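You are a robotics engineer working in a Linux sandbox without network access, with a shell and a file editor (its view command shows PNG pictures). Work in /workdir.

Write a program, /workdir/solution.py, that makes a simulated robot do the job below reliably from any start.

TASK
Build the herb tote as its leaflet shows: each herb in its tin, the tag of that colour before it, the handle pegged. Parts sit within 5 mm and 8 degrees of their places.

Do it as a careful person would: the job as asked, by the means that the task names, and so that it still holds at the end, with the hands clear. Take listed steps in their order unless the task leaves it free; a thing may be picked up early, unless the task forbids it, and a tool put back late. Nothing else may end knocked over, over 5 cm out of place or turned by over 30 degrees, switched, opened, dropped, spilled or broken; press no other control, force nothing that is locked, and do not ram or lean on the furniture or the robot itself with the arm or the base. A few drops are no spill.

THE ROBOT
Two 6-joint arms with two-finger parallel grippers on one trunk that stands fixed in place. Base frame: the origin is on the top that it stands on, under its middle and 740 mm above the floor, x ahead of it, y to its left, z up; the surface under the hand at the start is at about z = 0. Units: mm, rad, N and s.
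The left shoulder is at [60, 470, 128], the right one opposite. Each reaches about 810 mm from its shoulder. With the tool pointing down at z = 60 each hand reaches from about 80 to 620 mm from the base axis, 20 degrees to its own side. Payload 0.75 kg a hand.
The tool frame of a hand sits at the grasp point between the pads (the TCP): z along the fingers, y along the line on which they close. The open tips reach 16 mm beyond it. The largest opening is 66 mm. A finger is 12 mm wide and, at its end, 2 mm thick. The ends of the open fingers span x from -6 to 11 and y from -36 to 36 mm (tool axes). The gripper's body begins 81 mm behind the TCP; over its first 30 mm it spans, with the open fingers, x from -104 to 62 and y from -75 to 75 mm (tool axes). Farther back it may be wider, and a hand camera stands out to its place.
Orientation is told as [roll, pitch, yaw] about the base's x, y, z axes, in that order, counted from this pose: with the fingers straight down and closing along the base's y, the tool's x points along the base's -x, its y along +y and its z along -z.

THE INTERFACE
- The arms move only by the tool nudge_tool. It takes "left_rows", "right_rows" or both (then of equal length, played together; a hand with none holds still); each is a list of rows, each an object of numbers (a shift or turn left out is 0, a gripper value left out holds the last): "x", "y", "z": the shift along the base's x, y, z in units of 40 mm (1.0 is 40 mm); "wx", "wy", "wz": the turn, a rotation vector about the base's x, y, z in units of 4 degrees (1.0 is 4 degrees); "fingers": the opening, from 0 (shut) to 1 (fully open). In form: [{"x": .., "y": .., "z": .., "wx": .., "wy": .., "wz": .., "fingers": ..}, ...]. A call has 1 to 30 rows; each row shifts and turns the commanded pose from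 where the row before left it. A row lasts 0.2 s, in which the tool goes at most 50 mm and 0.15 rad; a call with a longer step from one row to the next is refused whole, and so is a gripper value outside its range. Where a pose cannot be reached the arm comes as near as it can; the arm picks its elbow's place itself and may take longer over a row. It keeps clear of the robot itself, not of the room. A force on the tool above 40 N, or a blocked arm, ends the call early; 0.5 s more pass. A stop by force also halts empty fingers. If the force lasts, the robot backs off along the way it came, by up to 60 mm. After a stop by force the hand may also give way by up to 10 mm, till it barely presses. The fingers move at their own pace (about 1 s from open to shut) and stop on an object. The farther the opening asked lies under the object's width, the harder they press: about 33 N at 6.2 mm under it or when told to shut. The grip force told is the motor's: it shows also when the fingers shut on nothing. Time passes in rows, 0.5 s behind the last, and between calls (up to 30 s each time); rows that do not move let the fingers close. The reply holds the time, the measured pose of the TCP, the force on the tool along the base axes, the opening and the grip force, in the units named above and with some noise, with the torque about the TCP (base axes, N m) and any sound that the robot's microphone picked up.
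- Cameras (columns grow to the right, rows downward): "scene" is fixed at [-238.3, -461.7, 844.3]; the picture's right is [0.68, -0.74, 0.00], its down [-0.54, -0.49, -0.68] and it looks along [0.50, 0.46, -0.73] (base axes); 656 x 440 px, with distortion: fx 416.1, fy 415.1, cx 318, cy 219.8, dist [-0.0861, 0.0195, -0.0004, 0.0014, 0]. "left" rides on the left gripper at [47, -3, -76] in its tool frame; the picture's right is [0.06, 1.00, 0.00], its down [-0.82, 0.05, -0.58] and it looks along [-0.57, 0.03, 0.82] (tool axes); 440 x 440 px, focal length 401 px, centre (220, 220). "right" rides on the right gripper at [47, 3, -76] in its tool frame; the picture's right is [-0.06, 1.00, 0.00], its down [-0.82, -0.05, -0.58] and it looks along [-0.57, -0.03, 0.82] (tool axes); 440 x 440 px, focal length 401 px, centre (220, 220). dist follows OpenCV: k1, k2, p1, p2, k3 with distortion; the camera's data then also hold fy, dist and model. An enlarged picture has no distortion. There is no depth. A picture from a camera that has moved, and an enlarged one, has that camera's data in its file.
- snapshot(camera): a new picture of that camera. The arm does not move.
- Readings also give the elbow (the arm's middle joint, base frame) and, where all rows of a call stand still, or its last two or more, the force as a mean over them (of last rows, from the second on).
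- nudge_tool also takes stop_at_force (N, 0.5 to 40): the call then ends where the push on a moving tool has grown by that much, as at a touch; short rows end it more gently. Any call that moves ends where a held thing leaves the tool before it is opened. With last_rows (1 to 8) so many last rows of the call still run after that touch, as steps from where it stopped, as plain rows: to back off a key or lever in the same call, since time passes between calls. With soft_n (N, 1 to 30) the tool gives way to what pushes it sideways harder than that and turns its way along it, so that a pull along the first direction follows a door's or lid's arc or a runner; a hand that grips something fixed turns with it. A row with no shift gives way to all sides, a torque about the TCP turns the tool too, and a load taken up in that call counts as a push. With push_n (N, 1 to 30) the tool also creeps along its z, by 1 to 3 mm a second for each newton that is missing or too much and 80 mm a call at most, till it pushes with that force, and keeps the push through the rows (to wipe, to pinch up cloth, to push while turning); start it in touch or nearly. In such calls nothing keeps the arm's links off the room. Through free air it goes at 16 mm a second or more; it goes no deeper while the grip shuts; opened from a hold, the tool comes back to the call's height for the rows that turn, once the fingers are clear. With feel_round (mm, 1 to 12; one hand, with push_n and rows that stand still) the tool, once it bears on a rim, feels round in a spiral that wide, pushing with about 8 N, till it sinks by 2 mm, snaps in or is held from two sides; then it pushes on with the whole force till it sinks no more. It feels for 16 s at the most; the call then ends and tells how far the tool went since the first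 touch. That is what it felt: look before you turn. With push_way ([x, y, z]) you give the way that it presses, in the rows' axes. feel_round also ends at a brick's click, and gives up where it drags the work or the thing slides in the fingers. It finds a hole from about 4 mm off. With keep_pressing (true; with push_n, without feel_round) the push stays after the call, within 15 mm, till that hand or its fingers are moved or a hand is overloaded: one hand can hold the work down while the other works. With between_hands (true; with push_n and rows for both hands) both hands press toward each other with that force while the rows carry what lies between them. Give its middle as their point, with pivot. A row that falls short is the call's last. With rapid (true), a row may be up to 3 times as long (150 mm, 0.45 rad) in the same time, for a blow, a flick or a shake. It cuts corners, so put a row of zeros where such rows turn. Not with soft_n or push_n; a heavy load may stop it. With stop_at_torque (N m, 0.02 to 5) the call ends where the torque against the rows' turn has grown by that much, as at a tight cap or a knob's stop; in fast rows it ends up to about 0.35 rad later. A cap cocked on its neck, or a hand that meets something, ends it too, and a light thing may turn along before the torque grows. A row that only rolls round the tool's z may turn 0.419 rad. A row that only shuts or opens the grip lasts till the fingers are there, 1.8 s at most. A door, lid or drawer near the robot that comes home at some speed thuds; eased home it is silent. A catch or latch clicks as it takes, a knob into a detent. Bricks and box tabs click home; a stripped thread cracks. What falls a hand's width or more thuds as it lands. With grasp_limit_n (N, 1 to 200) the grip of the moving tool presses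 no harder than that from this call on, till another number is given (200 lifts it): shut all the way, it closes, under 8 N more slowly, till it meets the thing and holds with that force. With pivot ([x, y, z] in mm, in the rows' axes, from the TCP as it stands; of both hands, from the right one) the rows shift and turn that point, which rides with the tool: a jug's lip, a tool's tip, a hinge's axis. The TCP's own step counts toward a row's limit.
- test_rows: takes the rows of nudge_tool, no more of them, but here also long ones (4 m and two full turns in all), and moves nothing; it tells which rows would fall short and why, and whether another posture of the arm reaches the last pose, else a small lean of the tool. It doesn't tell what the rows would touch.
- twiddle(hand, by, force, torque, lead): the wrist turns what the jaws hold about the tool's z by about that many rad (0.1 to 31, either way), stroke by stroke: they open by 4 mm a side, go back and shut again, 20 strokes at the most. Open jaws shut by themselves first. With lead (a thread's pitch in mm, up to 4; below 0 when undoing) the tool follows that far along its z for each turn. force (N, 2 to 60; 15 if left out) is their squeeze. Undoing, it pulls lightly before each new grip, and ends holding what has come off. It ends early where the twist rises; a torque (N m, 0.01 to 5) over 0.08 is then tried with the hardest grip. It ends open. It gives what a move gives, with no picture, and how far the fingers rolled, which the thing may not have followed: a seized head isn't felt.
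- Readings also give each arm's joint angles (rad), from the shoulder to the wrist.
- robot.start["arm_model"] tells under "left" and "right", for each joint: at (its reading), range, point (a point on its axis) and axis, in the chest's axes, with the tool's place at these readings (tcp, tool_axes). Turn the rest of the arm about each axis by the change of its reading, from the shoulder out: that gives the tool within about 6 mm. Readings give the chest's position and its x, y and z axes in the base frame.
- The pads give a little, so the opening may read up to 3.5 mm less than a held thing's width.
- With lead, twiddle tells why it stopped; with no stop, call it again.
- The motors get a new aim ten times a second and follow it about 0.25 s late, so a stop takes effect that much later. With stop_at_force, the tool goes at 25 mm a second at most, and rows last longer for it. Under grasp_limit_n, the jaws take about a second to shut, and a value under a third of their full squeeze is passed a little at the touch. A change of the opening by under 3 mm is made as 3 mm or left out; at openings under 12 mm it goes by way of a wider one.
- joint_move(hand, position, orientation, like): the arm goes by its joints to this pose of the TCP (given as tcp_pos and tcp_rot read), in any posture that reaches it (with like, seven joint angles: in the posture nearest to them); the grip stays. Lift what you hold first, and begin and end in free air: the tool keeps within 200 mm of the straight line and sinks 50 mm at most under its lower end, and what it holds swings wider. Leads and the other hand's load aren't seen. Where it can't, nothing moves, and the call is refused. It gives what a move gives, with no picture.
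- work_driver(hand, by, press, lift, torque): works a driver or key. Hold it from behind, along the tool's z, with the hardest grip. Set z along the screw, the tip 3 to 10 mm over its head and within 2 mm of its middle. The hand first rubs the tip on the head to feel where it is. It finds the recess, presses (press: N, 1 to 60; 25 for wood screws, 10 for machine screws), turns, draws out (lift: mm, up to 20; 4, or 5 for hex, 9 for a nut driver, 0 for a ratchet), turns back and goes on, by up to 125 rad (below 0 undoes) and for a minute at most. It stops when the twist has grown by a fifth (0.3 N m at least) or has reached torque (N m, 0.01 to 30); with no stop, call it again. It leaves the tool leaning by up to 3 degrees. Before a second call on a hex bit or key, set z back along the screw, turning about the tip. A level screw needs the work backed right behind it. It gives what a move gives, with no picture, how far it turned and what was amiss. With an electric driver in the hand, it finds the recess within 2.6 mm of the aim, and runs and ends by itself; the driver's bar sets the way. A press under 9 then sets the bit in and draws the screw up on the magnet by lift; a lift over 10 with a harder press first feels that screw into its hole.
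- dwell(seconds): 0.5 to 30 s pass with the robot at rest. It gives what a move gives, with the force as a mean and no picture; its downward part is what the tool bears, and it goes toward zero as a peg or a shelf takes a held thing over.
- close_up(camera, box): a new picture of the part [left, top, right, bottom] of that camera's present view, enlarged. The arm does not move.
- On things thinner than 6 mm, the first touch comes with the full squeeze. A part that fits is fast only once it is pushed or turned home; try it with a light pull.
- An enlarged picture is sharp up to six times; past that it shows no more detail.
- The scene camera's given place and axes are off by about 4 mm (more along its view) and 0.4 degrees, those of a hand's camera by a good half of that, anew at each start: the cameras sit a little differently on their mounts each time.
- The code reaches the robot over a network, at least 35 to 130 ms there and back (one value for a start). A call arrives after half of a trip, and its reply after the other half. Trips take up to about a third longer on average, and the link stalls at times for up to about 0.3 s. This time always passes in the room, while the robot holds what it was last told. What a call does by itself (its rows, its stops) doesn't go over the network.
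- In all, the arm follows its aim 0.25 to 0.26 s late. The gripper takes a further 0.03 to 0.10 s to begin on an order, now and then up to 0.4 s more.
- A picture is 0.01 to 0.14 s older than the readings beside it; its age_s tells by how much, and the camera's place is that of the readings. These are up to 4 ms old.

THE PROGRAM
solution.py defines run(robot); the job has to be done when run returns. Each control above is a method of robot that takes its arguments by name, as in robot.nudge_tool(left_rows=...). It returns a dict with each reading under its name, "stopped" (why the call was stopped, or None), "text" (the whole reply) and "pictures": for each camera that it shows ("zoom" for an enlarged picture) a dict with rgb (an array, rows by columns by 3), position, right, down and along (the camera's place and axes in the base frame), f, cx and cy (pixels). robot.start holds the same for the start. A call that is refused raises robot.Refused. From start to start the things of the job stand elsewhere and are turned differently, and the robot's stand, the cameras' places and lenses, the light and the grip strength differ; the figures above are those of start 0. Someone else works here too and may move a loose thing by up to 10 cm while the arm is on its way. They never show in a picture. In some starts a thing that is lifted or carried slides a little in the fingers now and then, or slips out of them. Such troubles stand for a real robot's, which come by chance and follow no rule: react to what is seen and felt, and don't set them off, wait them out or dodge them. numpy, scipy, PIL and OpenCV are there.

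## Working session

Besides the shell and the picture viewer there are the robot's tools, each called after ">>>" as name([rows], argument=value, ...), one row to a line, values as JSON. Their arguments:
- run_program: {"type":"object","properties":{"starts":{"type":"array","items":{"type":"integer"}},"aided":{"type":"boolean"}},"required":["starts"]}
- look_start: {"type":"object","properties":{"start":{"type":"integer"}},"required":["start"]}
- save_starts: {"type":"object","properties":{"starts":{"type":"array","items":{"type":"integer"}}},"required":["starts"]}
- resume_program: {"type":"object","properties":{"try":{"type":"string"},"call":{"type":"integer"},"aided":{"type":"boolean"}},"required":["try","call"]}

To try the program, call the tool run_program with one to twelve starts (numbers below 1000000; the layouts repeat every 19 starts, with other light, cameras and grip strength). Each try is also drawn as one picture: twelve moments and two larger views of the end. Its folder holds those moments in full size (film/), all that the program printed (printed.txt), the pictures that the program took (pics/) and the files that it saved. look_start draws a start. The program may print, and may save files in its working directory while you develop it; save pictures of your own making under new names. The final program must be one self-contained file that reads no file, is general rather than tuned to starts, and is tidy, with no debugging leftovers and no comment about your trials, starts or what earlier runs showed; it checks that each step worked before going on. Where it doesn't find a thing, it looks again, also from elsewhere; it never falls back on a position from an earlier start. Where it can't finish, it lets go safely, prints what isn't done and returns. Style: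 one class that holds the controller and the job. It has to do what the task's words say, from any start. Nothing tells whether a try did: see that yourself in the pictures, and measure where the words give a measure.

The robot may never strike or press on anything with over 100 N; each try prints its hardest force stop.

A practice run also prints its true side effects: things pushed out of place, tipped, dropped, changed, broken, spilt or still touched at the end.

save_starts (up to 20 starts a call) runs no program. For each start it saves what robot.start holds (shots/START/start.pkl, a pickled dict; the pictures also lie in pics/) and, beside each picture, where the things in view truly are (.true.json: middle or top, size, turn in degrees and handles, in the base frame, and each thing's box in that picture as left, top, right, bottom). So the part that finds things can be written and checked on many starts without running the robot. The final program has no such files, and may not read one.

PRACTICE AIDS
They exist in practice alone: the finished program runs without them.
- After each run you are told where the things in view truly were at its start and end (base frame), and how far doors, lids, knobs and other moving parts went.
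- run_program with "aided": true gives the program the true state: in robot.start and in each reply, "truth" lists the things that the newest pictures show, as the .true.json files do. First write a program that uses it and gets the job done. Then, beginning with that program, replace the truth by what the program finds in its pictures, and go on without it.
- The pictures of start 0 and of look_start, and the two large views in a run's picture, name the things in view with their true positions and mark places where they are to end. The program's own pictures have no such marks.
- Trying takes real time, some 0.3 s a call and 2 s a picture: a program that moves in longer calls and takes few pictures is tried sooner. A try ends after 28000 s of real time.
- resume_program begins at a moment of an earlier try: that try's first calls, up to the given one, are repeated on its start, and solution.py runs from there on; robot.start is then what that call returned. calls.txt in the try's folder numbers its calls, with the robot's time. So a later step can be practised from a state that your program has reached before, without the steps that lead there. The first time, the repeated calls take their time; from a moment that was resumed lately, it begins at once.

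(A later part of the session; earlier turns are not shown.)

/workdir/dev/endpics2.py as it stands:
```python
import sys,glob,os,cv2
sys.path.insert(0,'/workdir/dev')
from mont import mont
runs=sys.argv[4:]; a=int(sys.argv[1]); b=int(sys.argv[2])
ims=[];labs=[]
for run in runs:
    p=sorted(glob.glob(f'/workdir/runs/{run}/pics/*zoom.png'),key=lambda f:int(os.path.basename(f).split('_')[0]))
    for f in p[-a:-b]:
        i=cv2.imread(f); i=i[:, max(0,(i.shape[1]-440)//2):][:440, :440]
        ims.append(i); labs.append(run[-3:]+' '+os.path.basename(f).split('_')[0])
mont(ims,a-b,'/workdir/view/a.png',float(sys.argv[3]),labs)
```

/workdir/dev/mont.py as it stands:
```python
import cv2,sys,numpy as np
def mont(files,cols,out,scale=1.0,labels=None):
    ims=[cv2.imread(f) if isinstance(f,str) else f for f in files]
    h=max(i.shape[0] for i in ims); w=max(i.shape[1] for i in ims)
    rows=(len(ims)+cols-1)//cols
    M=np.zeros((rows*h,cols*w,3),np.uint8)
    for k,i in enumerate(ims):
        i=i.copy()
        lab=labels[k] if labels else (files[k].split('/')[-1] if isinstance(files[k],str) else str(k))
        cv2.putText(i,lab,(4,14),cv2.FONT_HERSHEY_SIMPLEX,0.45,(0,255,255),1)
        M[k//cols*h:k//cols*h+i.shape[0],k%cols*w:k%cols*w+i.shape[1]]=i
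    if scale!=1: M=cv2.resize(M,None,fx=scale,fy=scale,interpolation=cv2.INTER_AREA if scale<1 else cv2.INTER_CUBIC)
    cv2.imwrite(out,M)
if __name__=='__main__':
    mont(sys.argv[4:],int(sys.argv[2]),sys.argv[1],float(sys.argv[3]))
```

View /workdir/view/a.png

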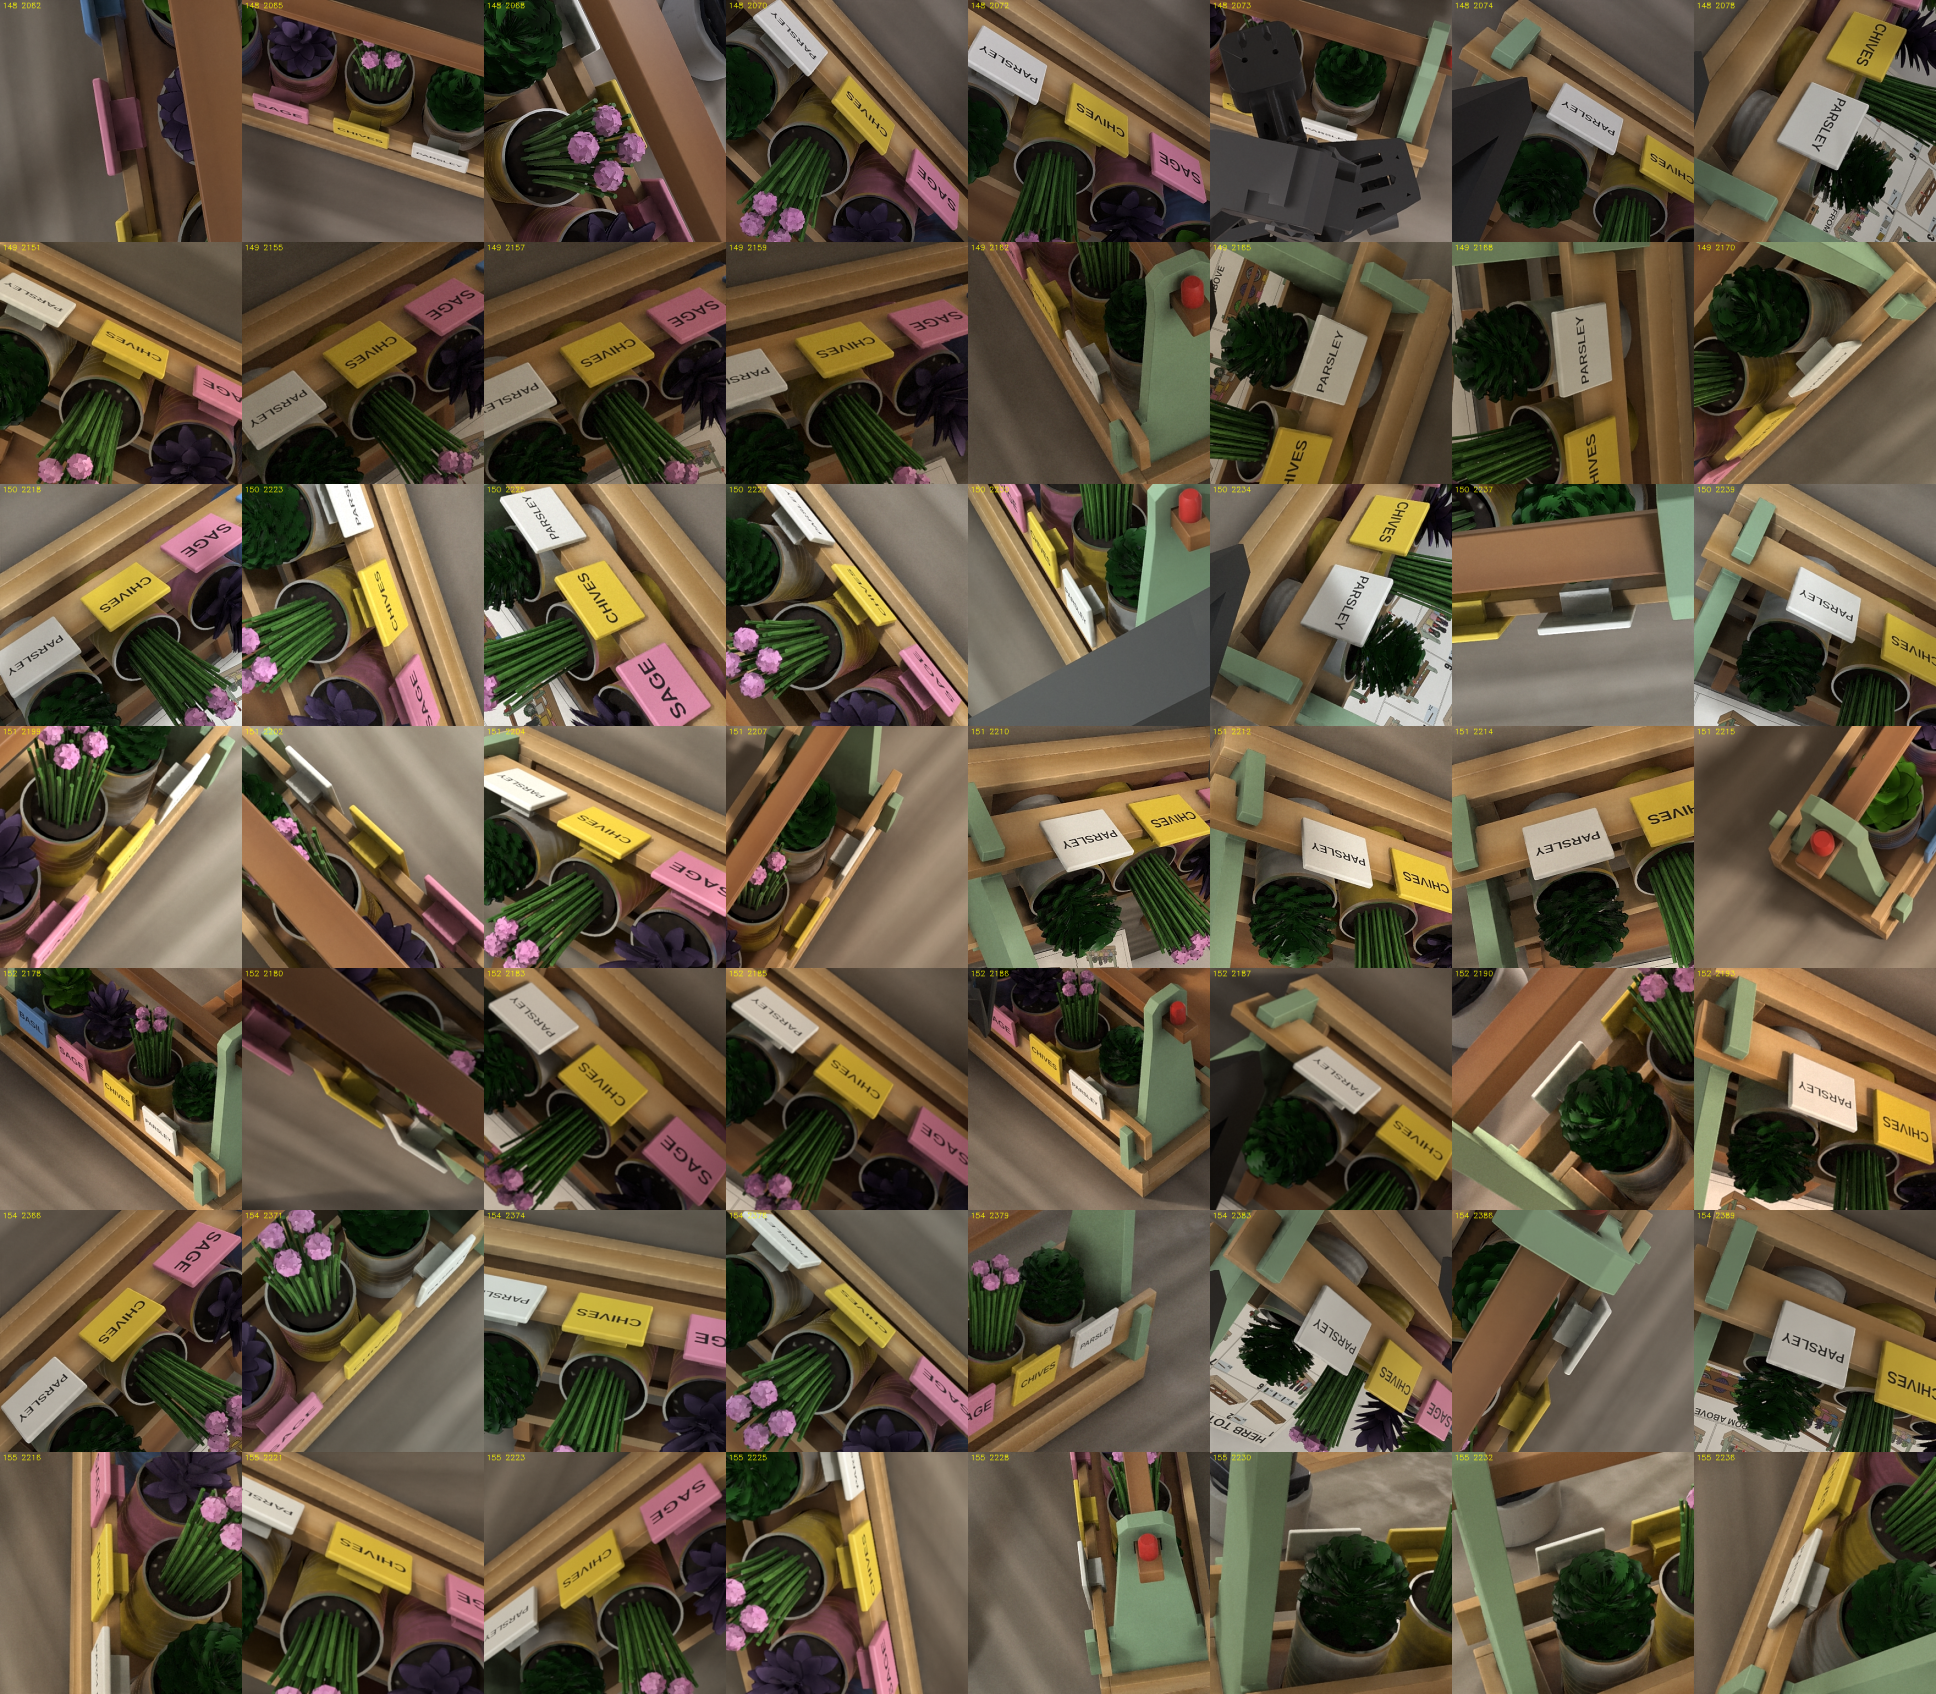

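>>> run_program(starts=[157,158,159,160,161,162,163,164,165,166,167,168])

```text
start 157: the program ran to its end; ended at 5257 s after 2579 calls; force stops 1, the hardest at 40 N; side effects: none; picture: runs/039_start157/film.png
truly, at the start (base frame, mm): pine tote floor middle [299.0, 104.0, 18.0], turned -93.0 degrees; four-hole tin holder middle [269.0, 435.0, 8.0], turned -90.0 degrees; green end board middle [469.0, 510.0, 115.0], turned -90.0 degrees; pine slat middle [403.0, 103.0, 22.0], turned -94.0 degrees; pink herb tag middle [319.0, 579.0, 10.0], turned 147.0 degrees; green end board middle [469.0, 445.0, 115.0], turned -90.0 degrees; pine slat middle [443.0, 100.0, 22.0], turned -94.0 degrees; chive plug middle [366.0, -320.0, 74.0], turned -147.0 degrees; basil plug middle [73.0, -60.0, 63.0], turned -94.0 degrees; blue herb tin middle [244.0, -135.0, 40.0], turned -50.0 degrees; tote handle middle [483.0, 97.0, 26.0], turned -94.0 degrees; blue herb tag middle [200.0, 327.0, 8.0], turned -103.0 degrees; red wooden peg middle [429.0, 574.0, 20.0], turned 114.0 degrees; purple sage plug middle [521.0, -186.0, 66.0], turned -43.0 degrees; red wooden peg middle [493.0, 314.0, 20.0], turned 168.0 degrees; yellow herb tin middle [107.0, -166.0, 40.0], turned -180.0 degrees
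truly, at the end (base frame, mm): pine tote floor middle [298.0, 104.0, 18.0], turned -92.0 degrees; four-hole tin holder middle [298.0, 105.0, 22.0], turned -92.0 degrees; green end board middle [305.0, 256.0, 124.0], turned -93.0 degrees; pine slat middle [341.0, 102.0, 73.0], turned 88.0 degrees; pink herb tag middle [257.0, 139.0, 89.0], turned -92.0 degrees; green end board middle [292.0, -47.0, 124.0], turned -93.0 degrees; pine slat middle [257.0, 107.0, 73.0], turned 88.0 degrees; chive plug middle [294.0, 72.0, 92.0], turned -97.0 degrees; basil plug middle [302.0, 200.0, 81.0], turned 73.0 degrees; blue herb tin middle [302.0, 201.0, 54.0], turned 26.0 degrees; tote handle middle [300.0, 106.0, 207.0], turned -92.0 degrees; blue herb tag middle [260.0, 203.0, 89.0], turned -92.0 degrees; red wooden peg middle [293.0, -61.0, 212.0], turned -140.0 degrees; purple sage plug middle [296.0, 137.0, 84.0], turned -113.0 degrees; red wooden peg middle [307.0, 272.0, 212.0], turned -32.0 degrees; yellow herb tin middle [295.0, 72.0, 54.0], turned -124.0 degrees
Setback with white tin: it sat badly in the fingers.
Setback with peg 1: its head would meet the board.
Setback with peg 1: its head would meet the board.
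Setback with handle: it did not come to rest in its place.
Setback with peg 1: its head would meet the board.
Setback with peg 1: its head would meet the board.
Setback with handle: it did not come to rest in its place.
The tote is built.

start 158: the program ran to its end; ended at 4120 s after 2078 calls; force stops 0; side effects: none; picture: runs/039_start158/film.png
truly, at the start (base frame, mm): pine tote floor middle [292.0, 5.0, 18.0], turned -90.0 degrees; four-hole tin holder middle [269.0, 335.0, 8.0], turned -90.0 degrees; green end board middle [513.0, 409.0, 115.0], turned -94.0 degrees; pine slat middle [390.0, 2.0, 22.0], turned -89.0 degrees; pink herb tag middle [208.0, 331.0, 10.0], turned -37.0 degrees; green end board middle [508.0, 345.0, 115.0], turned -94.0 degrees; pine slat middle [430.0, 2.0, 22.0], turned -89.0 degrees; chive plug middle [404.0, -223.0, 74.0], turned 82.0 degrees; basil plug middle [328.0, -375.0, 63.0], turned -102.0 degrees; tote handle middle [470.0, 3.0, 26.0], turned -89.0 degrees; blue herb tag middle [203.0, 408.0, 9.0], turned -8.0 degrees; red wooden peg middle [463.0, 464.0, 20.0], turned 169.0 degrees; purple sage plug middle [151.0, -73.0, 66.0], turned 89.0 degrees; red wooden peg middle [199.0, 17.0, 20.0], turned 70.0 degrees; yellow herb tin middle [211.0, -281.0, 40.0], turned -63.0 degrees; pink herb tin middle [307.0, -239.0, 40.0], turned 105.0 degrees
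truly, at the end (base frame, mm): pine tote floor middle [292.0, 7.0, 18.0], turned -90.0 degrees; four-hole tin holder middle [291.0, 6.0, 22.0], turned -90.0 degrees; green end board middle [292.0, 159.0, 124.0], turned -90.0 degrees; pine slat middle [334.0, 6.0, 73.0], turned -90.0 degrees; pink herb tag middle [249.0, 38.0, 89.0], turned -90.0 degrees; green end board middle [291.0, -144.0, 124.0], turned -90.0 degrees; pine slat middle [250.0, 7.0, 73.0], turned 90.0 degrees; chive plug middle [289.0, -27.0, 92.0], turned 4.0 degrees; basil plug middle [291.0, 103.0, 81.0], turned -21.0 degrees; blue herb tin middle [290.0, 102.0, 54.0], turned 148.0 degrees; tote handle middle [293.0, 5.0, 207.0], turned -90.0 degrees; blue herb tag middle [249.0, 103.0, 89.0], turned -90.0 degrees; red wooden peg middle [294.0, 172.0, 212.0], turned 166.0 degrees; purple sage plug middle [289.0, 38.0, 84.0], turned 105.0 degrees; red wooden peg middle [293.0, -162.0, 212.0], turned 148.0 degrees; yellow herb tin middle [290.0, -26.0, 54.0], turned 74.0 degrees
Setback with blue tin: it has moved.
The tote is built.

start 159: the program ran to its end; ended at 4843 s after 2421 calls; force stops 0; side effects: none; picture: runs/039_start159/film.png
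truly, at the start (base frame, mm): pine tote floor middle [308.0, 4.0, 18.0], turned -87.0 degrees; four-hole tin holder middle [275.0, 326.0, 8.0], turned -87.0 degrees; green end board middle [458.0, 402.0, 115.0], turned -84.0 degrees; pine slat middle [404.0, -6.0, 22.0], turned -90.0 degrees; pink herb tag middle [208.0, 362.0, 8.0], turned -94.0 degrees; green end board middle [465.0, 337.0, 115.0], turned -84.0 degrees; pine slat middle [444.0, -6.0, 22.0], turned -90.0 degrees; chive plug middle [468.0, -242.0, 74.0], turned -148.0 degrees; basil plug middle [167.0, -333.0, 63.0], turned -25.0 degrees; blue herb tin middle [288.0, -459.0, 40.0], turned 127.0 degrees; tote handle middle [484.0, -6.0, 26.0], turned -90.0 degrees; blue herb tag middle [140.0, 234.0, 9.0], turned 133.0 degrees; purple sage plug middle [261.0, -269.0, 66.0], turned 161.0 degrees; red wooden peg middle [123.0, 54.0, 20.0], turned 41.0 degrees; yellow herb tin middle [342.0, -219.0, 40.0], turned 98.0 degrees; pink herb tin middle [440.0, -337.0, 40.0], turned -117.0 degrees
truly, at the end (base frame, mm): pine tote floor middle [309.0, 4.0, 18.0], turned -87.0 degrees; four-hole tin holder middle [308.0, 3.0, 22.0], turned 93.0 degrees; green end board middle [317.0, -148.0, 124.0], turned -87.0 degrees; pine slat middle [352.0, 5.0, 73.0], turned -87.0 degrees; pink herb tag middle [265.0, 34.0, 89.0], turned -87.0 degrees; green end board middle [302.0, 155.0, 124.0], turned -87.0 degrees; pine slat middle [267.0, 2.0, 73.0], turned -87.0 degrees; chive plug middle [309.0, -29.0, 92.0], turned 158.0 degrees; basil plug middle [302.0, 99.0, 81.0], turned 70.0 degrees; blue herb tin middle [303.0, 100.0, 54.0], turned 25.0 degrees; tote handle middle [310.0, 3.0, 207.0], turned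 -87.0 degrees; blue herb tag middle [263.0, 97.0, 89.0], turned -87.0 degrees; purple sage plug middle [309.0, 34.0, 84.0], turned 27.0 degrees; red wooden peg middle [318.0, -164.0, 212.0], turned 21.0 degrees; yellow herb tin middle [310.0, -28.0, 54.0], turned 97.0 degrees; pink herb tin middle [308.0, 35.0, 54.0], turned -99.0 degrees
Setback with yellow tag: the fingers met something.
Setback with handle: it did not come to rest in its place.
Setback with handle: it did not come to rest in its place.
The tote is built.

start 160: the program ran to its end; ended at 4102 s after 2282 calls; force stops 0; side effects: none; picture: runs/039_start160/film.png
truly, at the start (base frame, mm): pine tote floor middle [195.0, 14.0, 18.0], turned 122.0 degrees; four-hole tin holder middle [256.0, 340.0, 8.0], turned -91.0 degrees; green end board middle [469.0, 410.0, 115.0], turned -90.0 degrees; pine slat middle [364.0, -5.0, 22.0], turned -88.0 degrees; pink herb tag middle [584.0, 386.0, 9.0], turned -3.0 degrees; green end board middle [469.0, 345.0, 115.0], turned -90.0 degrees; pine slat middle [404.0, -4.0, 22.0], turned -88.0 degrees; chive plug middle [417.0, -391.0, 74.0], turned 101.0 degrees; basil plug middle [314.0, -507.0, 63.0], turned -39.0 degrees; blue herb tin middle [139.0, -316.0, 40.0], turned -23.0 degrees; tote handle middle [444.0, -2.0, 26.0], turned -88.0 degrees; blue herb tag middle [379.0, 504.0, 9.0], turned 75.0 degrees; red wooden peg middle [577.0, 239.0, 20.0], turned -52.0 degrees; purple sage plug middle [570.0, -305.0, 66.0], turned -160.0 degrees; red wooden peg middle [174.0, 248.0, 20.0], turned -63.0 degrees; yellow herb tin middle [257.0, -331.0, 40.0], turned -39.0 degrees
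truly, at the end (base frame, mm): pine tote floor middle [195.0, 14.0, 18.0], turned 122.0 degrees; four-hole tin holder middle [195.0, 15.0, 22.0], turned -58.0 degrees; green end board middle [275.0, -114.0, 124.0], turned -58.0 degrees; pine slat middle [159.0, -8.0, 73.0], turned -58.0 degrees; pink herb tag middle [142.0, 18.0, 89.0], turned -58.0 degrees; green end board middle [115.0, 143.0, 124.0], turned 122.0 degrees; pine slat middle [231.0, 37.0, 73.0], turned 122.0 degrees; chive plug middle [210.0, -13.0, 92.0], turned -167.0 degrees; basil plug middle [145.0, 95.0, 81.0], turned -121.0 degrees; blue herb tin middle [144.0, 95.0, 54.0], turned -141.0 degrees; tote handle middle [194.0, 13.0, 207.0], turned -58.0 degrees; blue herb tag middle [108.0, 73.0, 89.0], turned -58.0 degrees; red wooden peg middle [282.0, -129.0, 212.0], turned -13.0 degrees; purple sage plug middle [178.0, 40.0, 84.0], turned -28.0 degrees; red wooden peg middle [106.0, 155.0, 212.0], turned -61.0 degrees; yellow herb tin middle [211.0, -12.0, 54.0], turned 77.0 degrees
Setback with pink tag: the fingers met something.
The tote is built.

start 161: the program ran to its end; ended at 4224 s after 2299 calls; force stops 0; side effects: none; picture: runs/039_start161/film.png
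truly, at the start (base frame, mm): pine tote floor middle [263.0, 178.0, 18.0], turned -90.0 degrees; four-hole tin holder middle [269.0, 535.0, 8.0], turned -90.0 degrees; green end board middle [472.0, 637.0, 115.0], turned -93.0 degrees; pine slat middle [404.0, 195.0, 22.0], turned -87.0 degrees; pink herb tag middle [168.0, 563.0, 9.0], turned 71.0 degrees; green end board middle [468.0, 572.0, 115.0], turned -93.0 degrees; pine slat middle [444.0, 197.0, 22.0], turned -87.0 degrees; chive plug middle [583.0, -67.0, 74.0], turned -82.0 degrees; basil plug middle [115.0, -277.0, 63.0], turned 38.0 degrees; blue herb tin middle [287.0, -132.0, 40.0], turned -115.0 degrees; tote handle middle [520.0, 154.0, 9.0], turned -89.0 degrees; blue herb tag middle [596.0, 630.0, 9.0], turned -63.0 degrees; red wooden peg middle [110.0, 350.0, 20.0], turned 19.0 degrees; purple sage plug middle [522.0, -181.0, 66.0], turned -31.0 degrees; red wooden peg middle [334.0, 693.0, 20.0], turned -176.0 degrees; yellow herb tin middle [408.0, -215.0, 40.0], turned -43.0 degrees
truly, at the end (base frame, mm): pine tote floor middle [262.0, 178.0, 18.0], turned -90.0 degrees; four-hole tin holder middle [261.0, 179.0, 22.0], turned -90.0 degrees; green end board middle [261.0, 27.0, 124.0], turned -90.0 degrees; pine slat middle [304.0, 178.0, 73.0], turned -91.0 degrees; pink herb tag middle [218.0, 211.0, 89.0], turned -90.0 degrees; green end board middle [263.0, 329.0, 124.0], turned -90.0 degrees; pine slat middle [219.0, 179.0, 73.0], turned 90.0 degrees; chive plug middle [261.0, 147.0, 92.0], turned -132.0 degrees; basil plug middle [261.0, 273.0, 81.0], turned 105.0 degrees; blue herb tin middle [261.0, 274.0, 54.0], turned -12.0 degrees; tote handle middle [261.0, 177.0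, 207.0], turned -90.0 degrees; blue herb tag middle [219.0, 275.0, 89.0], turned -90.0 degrees; purple sage plug middle [262.0, 211.0, 84.0], turned 30.0 degrees; red wooden peg middle [260.0, 10.0, 212.0], turned -19.0 degrees; yellow herb tin middle [262.0, 147.0, 54.0], turned 31.0 degrees; pink herb tin middle [261.0, 211.0, 54.0], turned 129.0 degrees
The tote is built.

start 162: the program ran to its end; ended at 4129 s after 2134 calls; force stops 0; side effects: none; picture: runs/039_start162/film.png
truly, at the start (base frame, mm): pine tote floor middle [284.0, 0.0, 18.0], turned -90.0 degrees; four-hole tin holder middle [272.0, 377.0, 8.0], turned -91.0 degrees; green end board middle [475.0, 411.0, 115.0], turned -87.0 degrees; pine slat middle [409.0, -15.0, 22.0], turned -86.0 degrees; green end board middle [478.0, 346.0, 115.0], turned -87.0 degrees; pine slat middle [449.0, -12.0, 22.0], turned -86.0 degrees; chive plug middle [560.0, -365.0, 74.0], turned -76.0 degrees; basil plug middle [356.0, -457.0, 63.0], turned -123.0 degrees; blue herb tin middle [58.0, -285.0, 40.0], turned 65.0 degrees; tote handle middle [489.0, -10.0, 26.0], turned -86.0 degrees; blue herb tag middle [253.0, 409.0, 12.0], turned 89.0 degrees; red wooden peg middle [612.0, 298.0, 20.0], turned -34.0 degrees; purple sage plug middle [455.0, -238.0, 66.0], turned -173.0 degrees; red wooden peg middle [288.0, 204.0, 20.0], turned -49.0 degrees; yellow herb tin middle [131.0, -92.0, 40.0], turned 150.0 degrees; pink herb tin middle [193.0, -233.0, 40.0], turned 130.0 degrees
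truly, at the end (base frame, mm): pine tote floor middle [284.0, 4.0, 18.0], turned -90.0 degrees; four-hole tin holder middle [284.0, 4.0, 22.0], turned -90.0 degrees; green end board middle [285.0, -148.0, 124.0], turned -90.0 degrees; pine slat middle [327.0, 5.0, 73.0], turned -90.0 degrees; pink herb tag middle [242.0, 36.0, 89.0], turned -90.0 degrees; green end board middle [284.0, 156.0, 124.0], turned -90.0 degrees; pine slat middle [242.0, 4.0, 73.0], turned -90.0 degrees; chive plug middle [286.0, -28.0, 92.0], turned -32.0 degrees; basil plug middle [283.0, 100.0, 81.0], turned 107.0 degrees; blue herb tin middle [284.0, 99.0, 54.0], turned -131.0 degrees; tote handle middle [285.0, 3.0, 207.0], turned -90.0 degrees; blue herb tag middle [241.0, 99.0, 89.0], turned -90.0 degrees; red wooden peg middle [285.0, 171.0, 212.0], turned -49.0 degrees; purple sage plug middle [285.0, 34.0, 84.0], turned -117.0 degrees; red wooden peg middle [286.0, -164.0, 212.0], turned -46.0 degrees; yellow herb tin middle [284.0, -29.0, 54.0], turned 148.0 degrees
Setback with pink tag: the fingers met something.
Setback with yellow tag: the fingers met something.
The tote is built.

start 163: the program ran to its end; ended at 4032 s after 1947 calls; force stops 0; side effects: none; picture: runs/039_start163/film.png
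truly, at the start (base frame, mm): pine tote floor middle [293.0, 47.0, 18.0], turned -91.0 degrees; four-hole tin holder middle [281.0, 404.0, 8.0], turned -92.0 degrees; green end board middle [497.0, 448.0, 115.0], turned -90.0 degrees; pine slat middle [397.0, 73.0, 22.0], turned -90.0 degrees; pink herb tag middle [201.0, 259.0, 9.0], turned -171.0 degrees; green end board middle [497.0, 383.0, 115.0], turned -90.0 degrees; pine slat middle [437.0, 72.0, 22.0], turned -90.0 degrees; chive plug middle [233.0, -334.0, 74.0], turned -95.0 degrees; basil plug middle [365.0, -401.0, 63.0], turned 71.0 degrees; blue herb tin middle [461.0, -263.0, 40.0], turned 177.0 degrees; tote handle middle [477.0, 72.0, 26.0], turned -90.0 degrees; blue herb tag middle [348.0, 556.0, 9.0], turned 72.0 degrees; red wooden peg middle [429.0, 519.0, 20.0], turned 131.0 degrees; purple sage plug middle [337.0, -269.0, 66.0], turned -135.0 degrees; yellow herb tin middle [192.0, -51.0, 40.0], turned 75.0 degrees; pink herb tin middle [563.0, -359.0, 40.0], turned -64.0 degrees
truly, at the end (base frame, mm): pine tote floor middle [294.0, 47.0, 18.0], turned -91.0 degrees; four-hole tin holder middle [293.0, 46.0, 22.0], turned -91.0 degrees; green end board middle [292.0, -104.0, 124.0], turned -91.0 degrees; pine slat middle [336.0, 47.0, 73.0], turned -91.0 degrees; pink herb tag middle [251.0, 80.0, 89.0], turned -91.0 degrees; green end board middle [296.0, 199.0, 124.0], turned -91.0 degrees; pine slat middle [251.0, 49.0, 73.0], turned -91.0 degrees; chive plug middle [294.0, 15.0, 92.0], turned 144.0 degrees; basil plug middle [296.0, 141.0, 81.0], turned -10.0 degrees; blue herb tin middle [294.0, 141.0, 54.0], turned 144.0 degrees; tote handle middle [295.0, 47.0, 207.0],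 turned -91.0 degrees; blue herb tag middle [251.0, 145.0, 89.0], turned -91.0 degrees; red wooden peg middle [292.0, -120.0, 212.0], turned 79.0 degrees; purple sage plug middle [292.0, 77.0, 84.0], turned 151.0 degrees; yellow herb tin middle [293.0, 15.0, 54.0], turned 74.0 degrees; pink herb tin middle [293.0, 78.0, 54.0], turned 71.0 degrees
The tote is built.

start 164: the program ran to its end; ended at 4394 s after 2233 calls; force stops 0; side effects: none; picture: runs/039_start164/film.png
truly, at the start (base frame, mm): pine tote floor middle [206.0, 26.0, 18.0], turned 124.0 degrees; four-hole tin holder middle [109.0, 280.0, 8.0], turned -170.0 degrees; green end board middle [462.0, 397.0, 115.0], turned -89.0 degrees; pine slat middle [390.0, -11.0, 22.0], turned -89.0 degrees; pink herb tag middle [223.0, 420.0, 9.0], turned -10.0 degrees; green end board middle [464.0, 332.0, 115.0], turned -89.0 degrees; pine slat middle [430.0, -11.0, 22.0], turned -89.0 degrees; chive plug middle [478.0, -333.0, 74.0], turned -168.0 degrees; basil plug middle [376.0, -328.0, 63.0], turned -57.0 degrees; blue herb tin middle [288.0, -331.0, 40.0], turned 86.0 degrees; tote handle middle [470.0, -10.0, 26.0], turned -89.0 degrees; blue herb tag middle [430.0, 481.0, 9.0], turned 119.0 degrees; red wooden peg middle [274.0, 482.0, 20.0], turned -131.0 degrees; purple sage plug middle [414.0, -238.0, 66.0], turned -100.0 degrees; red wooden peg middle [578.0, 263.0, 20.0], turned -9.0 degrees; yellow herb tin middle [310.0, -226.0, 40.0], turned 100.0 degrees
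truly, at the end (base frame, mm): pine tote floor middle [205.0, 27.0, 18.0], turned 124.0 degrees; four-hole tin holder middle [204.0, 27.0, 22.0], turned 124.0 degrees; green end board middle [290.0, -98.0, 124.0], turned -56.0 degrees; pine slat middle [240.0, 51.0, 73.0], turned -56.0 degrees; pink herb tag middle [152.0, 28.0, 89.0], turned -56.0 degrees; green end board middle [120.0, 152.0, 124.0], turned 124.0 degrees; pine slat middle [170.0, 3.0, 73.0], turned -56.0 degrees; chive plug middle [223.0, 0.0, 92.0], turned 124.0 degrees; basil plug middle [150.0, 107.0, 81.0], turned 91.0 degrees; blue herb tin middle [151.0, 107.0, 54.0], turned -89.0 degrees; tote handle middle [204.0, 28.0, 207.0], turned -56.0 degrees; blue herb tag middle [115.0, 82.0, 89.0], turned -56.0 degrees; red wooden peg middle [109.0, 166.0, 212.0], turned -68.0 degrees; purple sage plug middle [184.0, 53.0, 84.0], turned 39.0 degrees; red wooden peg middle [298.0, -109.0, 212.0], turned 11.0 degrees; yellow herb tin middle [223.0, 1.0, 54.0], turned -105.0 degrees
Setback with white tag: it has moved.
Setback with white tag: it has moved.
Setback with handle: it did not come to rest in its place.
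The tote is built.

start 165: the program ran to its end; ended at 3600 s after 1882 calls; force stops 0; side effects: none; picture: runs/039_start165/film.png
truly, at the start (base frame, mm): pine tote floor middle [190.0, -6.0, 18.0], turned 89.0 degrees; four-hole tin holder middle [268.0, 328.0, 8.0], turned -89.0 degrees; green end board middle [494.0, 433.0, 115.0], turned -86.0 degrees; pine slat middle [402.0, 21.0, 22.0], turned -90.0 degrees; green end board middle [498.0, 368.0, 115.0], turned -86.0 degrees; pine slat middle [442.0, 21.0, 22.0], turned -90.0 degrees; chive plug middle [474.0, -441.0, 74.0], turned -74.0 degrees; basil plug middle [324.0, -489.0, 63.0], turned 52.0 degrees; blue herb tin middle [444.0, -256.0, 40.0], turned 89.0 degrees; tote handle middle [482.0, 21.0, 26.0], turned -90.0 degrees; blue herb tag middle [343.0, 518.0, 9.0], turned -51.0 degrees; red wooden peg middle [341.0, 94.0, 20.0], turned 7.0 degrees; purple sage plug middle [321.0, 14.0, 66.0], turned -127.0 degrees; red wooden peg middle [412.0, 496.0, 20.0], turned -163.0 degrees; yellow herb tin middle [522.0, -345.0, 40.0], turned 178.0 degrees; pink herb tin middle [317.0, -198.0, 40.0], turned -161.0 degrees
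truly, at the end (base frame, mm): pine tote floor middle [190.0, -5.0, 18.0], turned 89.0 degrees; four-hole tin holder middle [190.0, -4.0, 22.0], turned 89.0 degrees; green end board middle [193.0, 146.0, 124.0], turned -91.0 degrees; pine slat middle [234.0, -6.0, 73.0], turned -91.0 degrees; pink herb tag middle [149.0, 27.0, 89.0], turned -91.0 degrees; green end board middle [188.0, -156.0, 124.0], turned -91.0 degrees; pine slat middle [149.0, -4.0, 73.0], turned -91.0 degrees; chive plug middle [189.0, -37.0, 92.0], turned -89.0 degrees; basil plug middle [190.0, 93.0, 81.0], turned -60.0 degrees; blue herb tin middle [191.0, 92.0, 54.0], turned 43.0 degrees; tote handle middle [191.0, -5.0, 207.0], turned -91.0 degrees; blue herb tag middle [151.0, 92.0, 89.0], turned -91.0 degrees; red wooden peg middle [189.0, -172.0, 212.0], turned 19.0 degrees; purple sage plug middle [190.0, 28.0, 84.0], turned -79.0 degrees; yellow herb tin middle [190.0, -36.0, 54.0], turned -172.0 degrees; pink herb tin middle [190.0, 28.0, 54.0], turned -26.0 degrees
The tote is built.

start 166: the program ran to its end; ended at 3886 s after 1975 calls; force stops 0; side effects: none; picture: runs/039_start166/film.png
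truly, at the start (base frame, mm): pine tote floor middle [279.0, 101.0, 18.0], turned -90.0 degrees; four-hole tin holder middle [269.0, 435.0, 8.0], turned -90.0 degrees; green end board middle [468.0, 508.0, 115.0], turned -93.0 degrees; pine slat middle [407.0, 94.0, 22.0], turned -98.0 degrees; pink herb tag middle [322.0, 325.0, 15.0], turned 89.0 degrees; green end board middle [464.0, 443.0, 115.0], turned -93.0 degrees; pine slat middle [447.0, 88.0, 22.0], turned -98.0 degrees; chive plug middle [79.0, -183.0, 74.0], turned -3.0 degrees; basil plug middle [396.0, -289.0, 63.0], turned -136.0 degrees; blue herb tin middle [526.0, -252.0, 40.0], turned 59.0 degrees; tote handle middle [486.0, 82.0, 26.0], turned -98.0 degrees; blue herb tag middle [206.0, 535.0, 10.0], turned -22.0 degrees; red wooden peg middle [473.0, 543.0, 24.0], turned -129.0 degrees; purple sage plug middle [488.0, -152.0, 66.0], turned 63.0 degrees; red wooden peg middle [478.0, 576.0, 20.0], turned 168.0 degrees; yellow herb tin middle [328.0, -144.0, 40.0], turned 2.0 degrees
truly, at the end (base frame, mm): pine tote floor middle [280.0, 101.0, 18.0], turned -90.0 degrees; four-hole tin holder middle [279.0, 102.0, 22.0], turned -90.0 degrees; green end board middle [279.0, 253.0, 124.0], turned -90.0 degrees; pine slat middle [238.0, 101.0, 73.0], turned 90.0 degrees; pink herb tag middle [238.0, 130.0, 89.0], turned -90.0 degrees; green end board middle [281.0, -51.0, 124.0], turned -90.0 degrees; pine slat middle [323.0, 101.0, 73.0], turned -90.0 degrees; chive plug middle [281.0, 70.0, 92.0], turned 132.0 degrees; basil plug middle [279.0, 195.0, 81.0], turned -47.0 degrees; blue herb tin middle [279.0, 196.0, 54.0], turned 14.0 degrees; tote handle middle [280.0, 101.0, 207.0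], turned -90.0 degrees; red wooden peg middle [281.0, 268.0, 212.0], turned -131.0 degrees; purple sage plug middle [279.0, 132.0, 84.0], turned 21.0 degrees; red wooden peg middle [280.0, -66.0, 212.0], turned 129.0 degrees; yellow herb tin middle [280.0, 71.0, 54.0], turned -37.0 degrees; pink herb tin middle [278.0, 133.0, 54.0], turned -136.0 degrees
The tote is built.

start 167: the program ran to its end; ended at 3867 s after 2106 calls; force stops 0; side effects: none; picture: runs/039_start167/film.png
truly, at the start (base frame, mm): pine tote floor middle [234.0, 50.0, 18.0], turned -90.0 degrees; four-hole tin holder middle [71.0, 223.0, 8.0], turned -118.0 degrees; green end board middle [406.0, 433.0, 115.0], turned -87.0 degrees; pine slat middle [372.0, 38.0, 22.0], turned -92.0 degrees; pink herb tag middle [333.0, 524.0, 9.0], turned -120.0 degrees; green end board middle [410.0, 368.0, 115.0], turned -87.0 degrees; pine slat middle [412.0, 36.0, 22.0], turned -92.0 degrees; chive plug middle [387.0, -213.0, 74.0], turned -148.0 degrees; basil plug middle [395.0, -334.0, 63.0], turned -109.0 degrees; blue herb tin middle [296.0, -439.0, 40.0], turned 11.0 degrees; tote handle middle [455.0, -36.0, 26.0], turned -88.0 degrees; blue herb tag middle [275.0, 382.0, 21.0], turned -132.0 degrees; red wooden peg middle [535.0, 350.0, 20.0], turned -18.0 degrees; purple sage plug middle [143.0, -115.0, 66.0], turned 83.0 degrees; red wooden peg middle [201.0, 287.0, 20.0], turned -143.0 degrees; yellow herb tin middle [32.0, -149.0, 40.0], turned 92.0 degrees
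truly, at the end (base frame, mm): pine tote floor middle [236.0, 50.0, 18.0], turned -90.0 degrees; four-hole tin holder middle [237.0, 49.0, 22.0], turned -90.0 degrees; green end board middle [236.0, 201.0, 124.0], turned -90.0 degrees; pine slat middle [279.0, 49.0, 73.0], turned -90.0 degrees; pink herb tag middle [194.0, 83.0, 89.0], turned -91.0 degrees; green end board middle [236.0, -102.0, 124.0], turned -90.0 degrees; pine slat middle [194.0, 50.0, 73.0], turned -90.0 degrees; chive plug middle [235.0, 17.0, 92.0], turned -132.0 degrees; basil plug middle [237.0, 142.0, 81.0], turned -48.0 degrees; tote handle middle [236.0, 49.0, 207.0], turned -90.0 degrees; blue herb tag middle [193.0, 146.0, 89.0], turned -90.0 degrees; red wooden peg middle [235.0, -118.0, 212.0], turned 171.0 degrees; purple sage plug middle [236.0, 79.0, 84.0], turned -154.0 degrees; red wooden peg middle [238.0, 216.0, 212.0], turned -79.0 degrees; yellow herb tin middle [236.0, 17.0, 54.0], turned -164.0 degrees; pink herb tin middle [236.0, 79.0, 54.0], turned 102.0 degrees
Setback with handle: it did not come to rest in its place.
The tote is built.

start 168: the program ran to its end; ended at 4580 s after 2231 calls; force stops 0; side effects: none; picture: runs/039_start168/film.png
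truly, at the start (base frame, mm): pine tote floor middle [284.0, 200.0, 18.0], turned -90.0 degrees; four-hole tin holder middle [205.0, 558.0, 8.0], turned 102.0 degrees; green end board middle [469.0, 610.0, 115.0], turned -90.0 degrees; pine slat middle [399.0, 200.0, 22.0], turned -90.0 degrees; pink herb tag middle [285.0, 421.0, 9.0], turned 23.0 degrees; green end board middle [469.0, 545.0, 115.0], turned -90.0 degrees; pine slat middle [439.0, 200.0, 22.0], turned -90.0 degrees; chive plug middle [435.0, -237.0, 74.0], turned -166.0 degrees; basil plug middle [542.0, -270.0, 63.0], turned 135.0 degrees; blue herb tin middle [262.0, -38.0, 40.0], turned -149.0 degrees; tote handle middle [479.0, 200.0, 26.0], turned -90.0 degrees; blue herb tag middle [199.0, 231.0, 9.0], turned -128.0 degrees; red wooden peg middle [571.0, 420.0, 20.0], turned 121.0 degrees; purple sage plug middle [150.0, 180.0, 66.0], turned 173.0 degrees; red wooden peg middle [623.0, 401.0, 20.0], turned -74.0 degrees; yellow herb tin middle [511.0, -161.0, 40.0], turned 98.0 degrees
truly, at the end (base frame, mm): pine tote floor middle [287.0, 183.0, 18.0], turned -90.0 degrees; four-hole tin holder middle [286.0, 184.0, 22.0], turned 90.0 degrees; green end board middle [286.0, 334.0, 124.0], turned -90.0 degrees; pine slat middle [329.0, 183.0, 73.0], turned 90.0 degrees; pink herb tag middle [243.0, 216.0, 89.0], turned -90.0 degrees; green end board middle [287.0, 32.0, 124.0], turned -90.0 degrees; pine slat middle [245.0, 183.0, 73.0], turned 90.0 degrees; chive plug middle [284.0, 150.0, 92.0], turned -97.0 degrees; basil plug middle [285.0, 280.0, 81.0], turned -22.0 degrees; blue herb tin middle [286.0, 280.0, 54.0], turned -44.0 degrees; tote handle middle [287.0, 183.0,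 207.0], turned -90.0 degrees; blue herb tag middle [244.0, 279.0, 89.0], turned -90.0 degrees; red wooden peg middle [287.0, 350.0, 212.0], turned 122.0 degrees; purple sage plug middle [284.0, 216.0, 84.0], turned -174.0 degrees; red wooden peg middle [288.0, 16.0, 212.0], turned -88.0 degrees; yellow herb tin middle [285.0, 151.0, 54.0], turned 173.0 degrees
Setback with handle: it did not come to rest in its place.
The tote is built.
```

```bash
cd /workdir; cmp solution.py dev/final_037.py && echo same; ls runs | grep 039; ls dev; sed -n '/^PLACES/,/^$/p' solution.py | head -40; grep -n "STEPS =" -A4 solution.py
```

```text
same
039_start157
039_start158
039_start159
039_start160
039_start161
039_start162
039_start163
039_start164
039_start165
039_start166
039_start167
039_start168
__pycache__
base.py
build.py
c1.py
c2.py
c3.py
c4.py
c5.py
c6.py
cache
cal0.py
cal1.py
cal2.py
cal3.py
cal4.py
col1.py
col2.py
dm.py
ds.py
ed.py
endpics.py
endpics2.py
f1.py
f2.py
f3.py
f4.py
f5.py
f6.py
fd.py
final_036.py
final_037.py
g1.py
g1.sh
g2.py
g2.sh
harness.py
hs.py
k1.py
k2.py
k3.py
k4.py
k5.py
k6.py
k7.py
kin1.py
kin10.py
kin11.py
kin12.py
kin2.py
kin3.py
kin4.py
kin5.py
kin6.py
kin7.py
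kin8.py
kin9.py
last_solution.py
lg.sh
mont.py
ortho.py
ov.py
p1.py
p2.py
p3.py
p4.py
peek.py
pic.py
plot.py
q1.py
q2.py
q3.py
q4.py
r1.py
r2.py
r3.py
r4.py
rect.py
rp.py
s1.py
s2.py
s3.py
s4.py
scripts
shp.py
slips.py
src_020
src_027
src_028
src_032
src_033
src_034
src_035
src_036
src_037
t.py
t1.py
t2.py
t3.py
t4.py
tote.py
tote_old.py
PLACES = {"holder": fitting(("floor",), DECK * Z, 1, TWO_WAYS,
                            lowering(box((-120, 120), (-41, 41), (0,)), (22,), (0, 3)))}
for name, x in zip(BOARDS, (-SLOT_X, SLOT_X)):
    PLACES[name] = fitting(("floor",), (x, 0, DECK), 0.5, TWO_WAYS, lowering([-25 * Y, 25 * Y], (22,), (0,)))
for name, x in zip(TINS, TIN_X):
    PLACES[name] = fitting(("holder",), x * X, 1.5, ANY_WAY, lowering([0 * Z], (16,), (0, 6)))
for name, tin in zip(HERBS, TINS):
    PLACES[name] = fitting((tin,), 4 * Z, 1.5, ANY_WAY, lowering([0 * Z], (76,), (20, 26, 34, 44)))
for name, y in zip(SLATS, (SLAT_Y, -SLAT_Y)):
    PLACES[name] = fitting(BOARDS, -12 * Z, 0.5, TWO_WAYS,
                           lowering([(x, 0, 8) for x in (-SLOT_X, SLOT_X)], (32.5, 20.5), (0, 8, 14)), (0, y, NOTCH_Z))
for name, x in zip(TAGS, TIN_X):
    PLACES[name] = fitting(("slat 2",), (x, -5.4, 33.4), 1.2, ONE_WAY, lowering([(0, 5, -10)], (19.8, 11.8), (0, 4)))
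PLACES["handle"] = fitting(BOARDS, -1.25 * Z, 0.8, np.vstack([TWO_WAYS, TWO_WAYS @ about(X, np.pi)]),
                           [threading(-1), threading(1)], HOLE_Z * Z)
for name, x in zip(PEGS, (-PEG_X, PEG_X)):
    PLACES[name] = fitting(("handle",), (x, 0, -15), 0.6, ANY_WAY, lowering([0 * Z], (22,), (0, 5, 10, 14)))
SEARCH_ORDER = BOARDS + SLATS + ("holder", "handle", "stand", "rack", "rail") + TINS + HERBS + TAGS + PEGS

509:STEPS = (("holder",), BOARDS, TINS, HERBS, SLATS, TAGS, ("handle", PEGS[0], "handle", PEGS[1]))
510-PLACES = {"holder": fitting(("floor",), DECK * Z, 1, TWO_WAYS,
511-                            lowering(box((-120, 120), (-41, 41), (0,)), (22,), (0, 3)))}
512-for name, x in zip(BOARDS, (-SLOT_X, SLOT_X)):
513-    PLACES[name] = fitting(("floor",), (x, 0, DECK), 0.5, TWO_WAYS, lowering([-25 * Y, 25 * Y], (22,), (0,)))
```

```bash
cd /workdir; python3 dev/endpics2.py 16 8 0.55 039_start157 039_start158 039_start159 039_start160 039_start161 039_start162; cp view/a.png view/e1.png; python3 dev/endpics2.py 16 8 0.55 039_start163 039_start164 039_start165 039_start166 039_start167 039_start168; cp view/a.png view/e2.png; grep -n -i "stop\|force" runs/039_start157/calls.txt | head
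```

```text
(no output)
```

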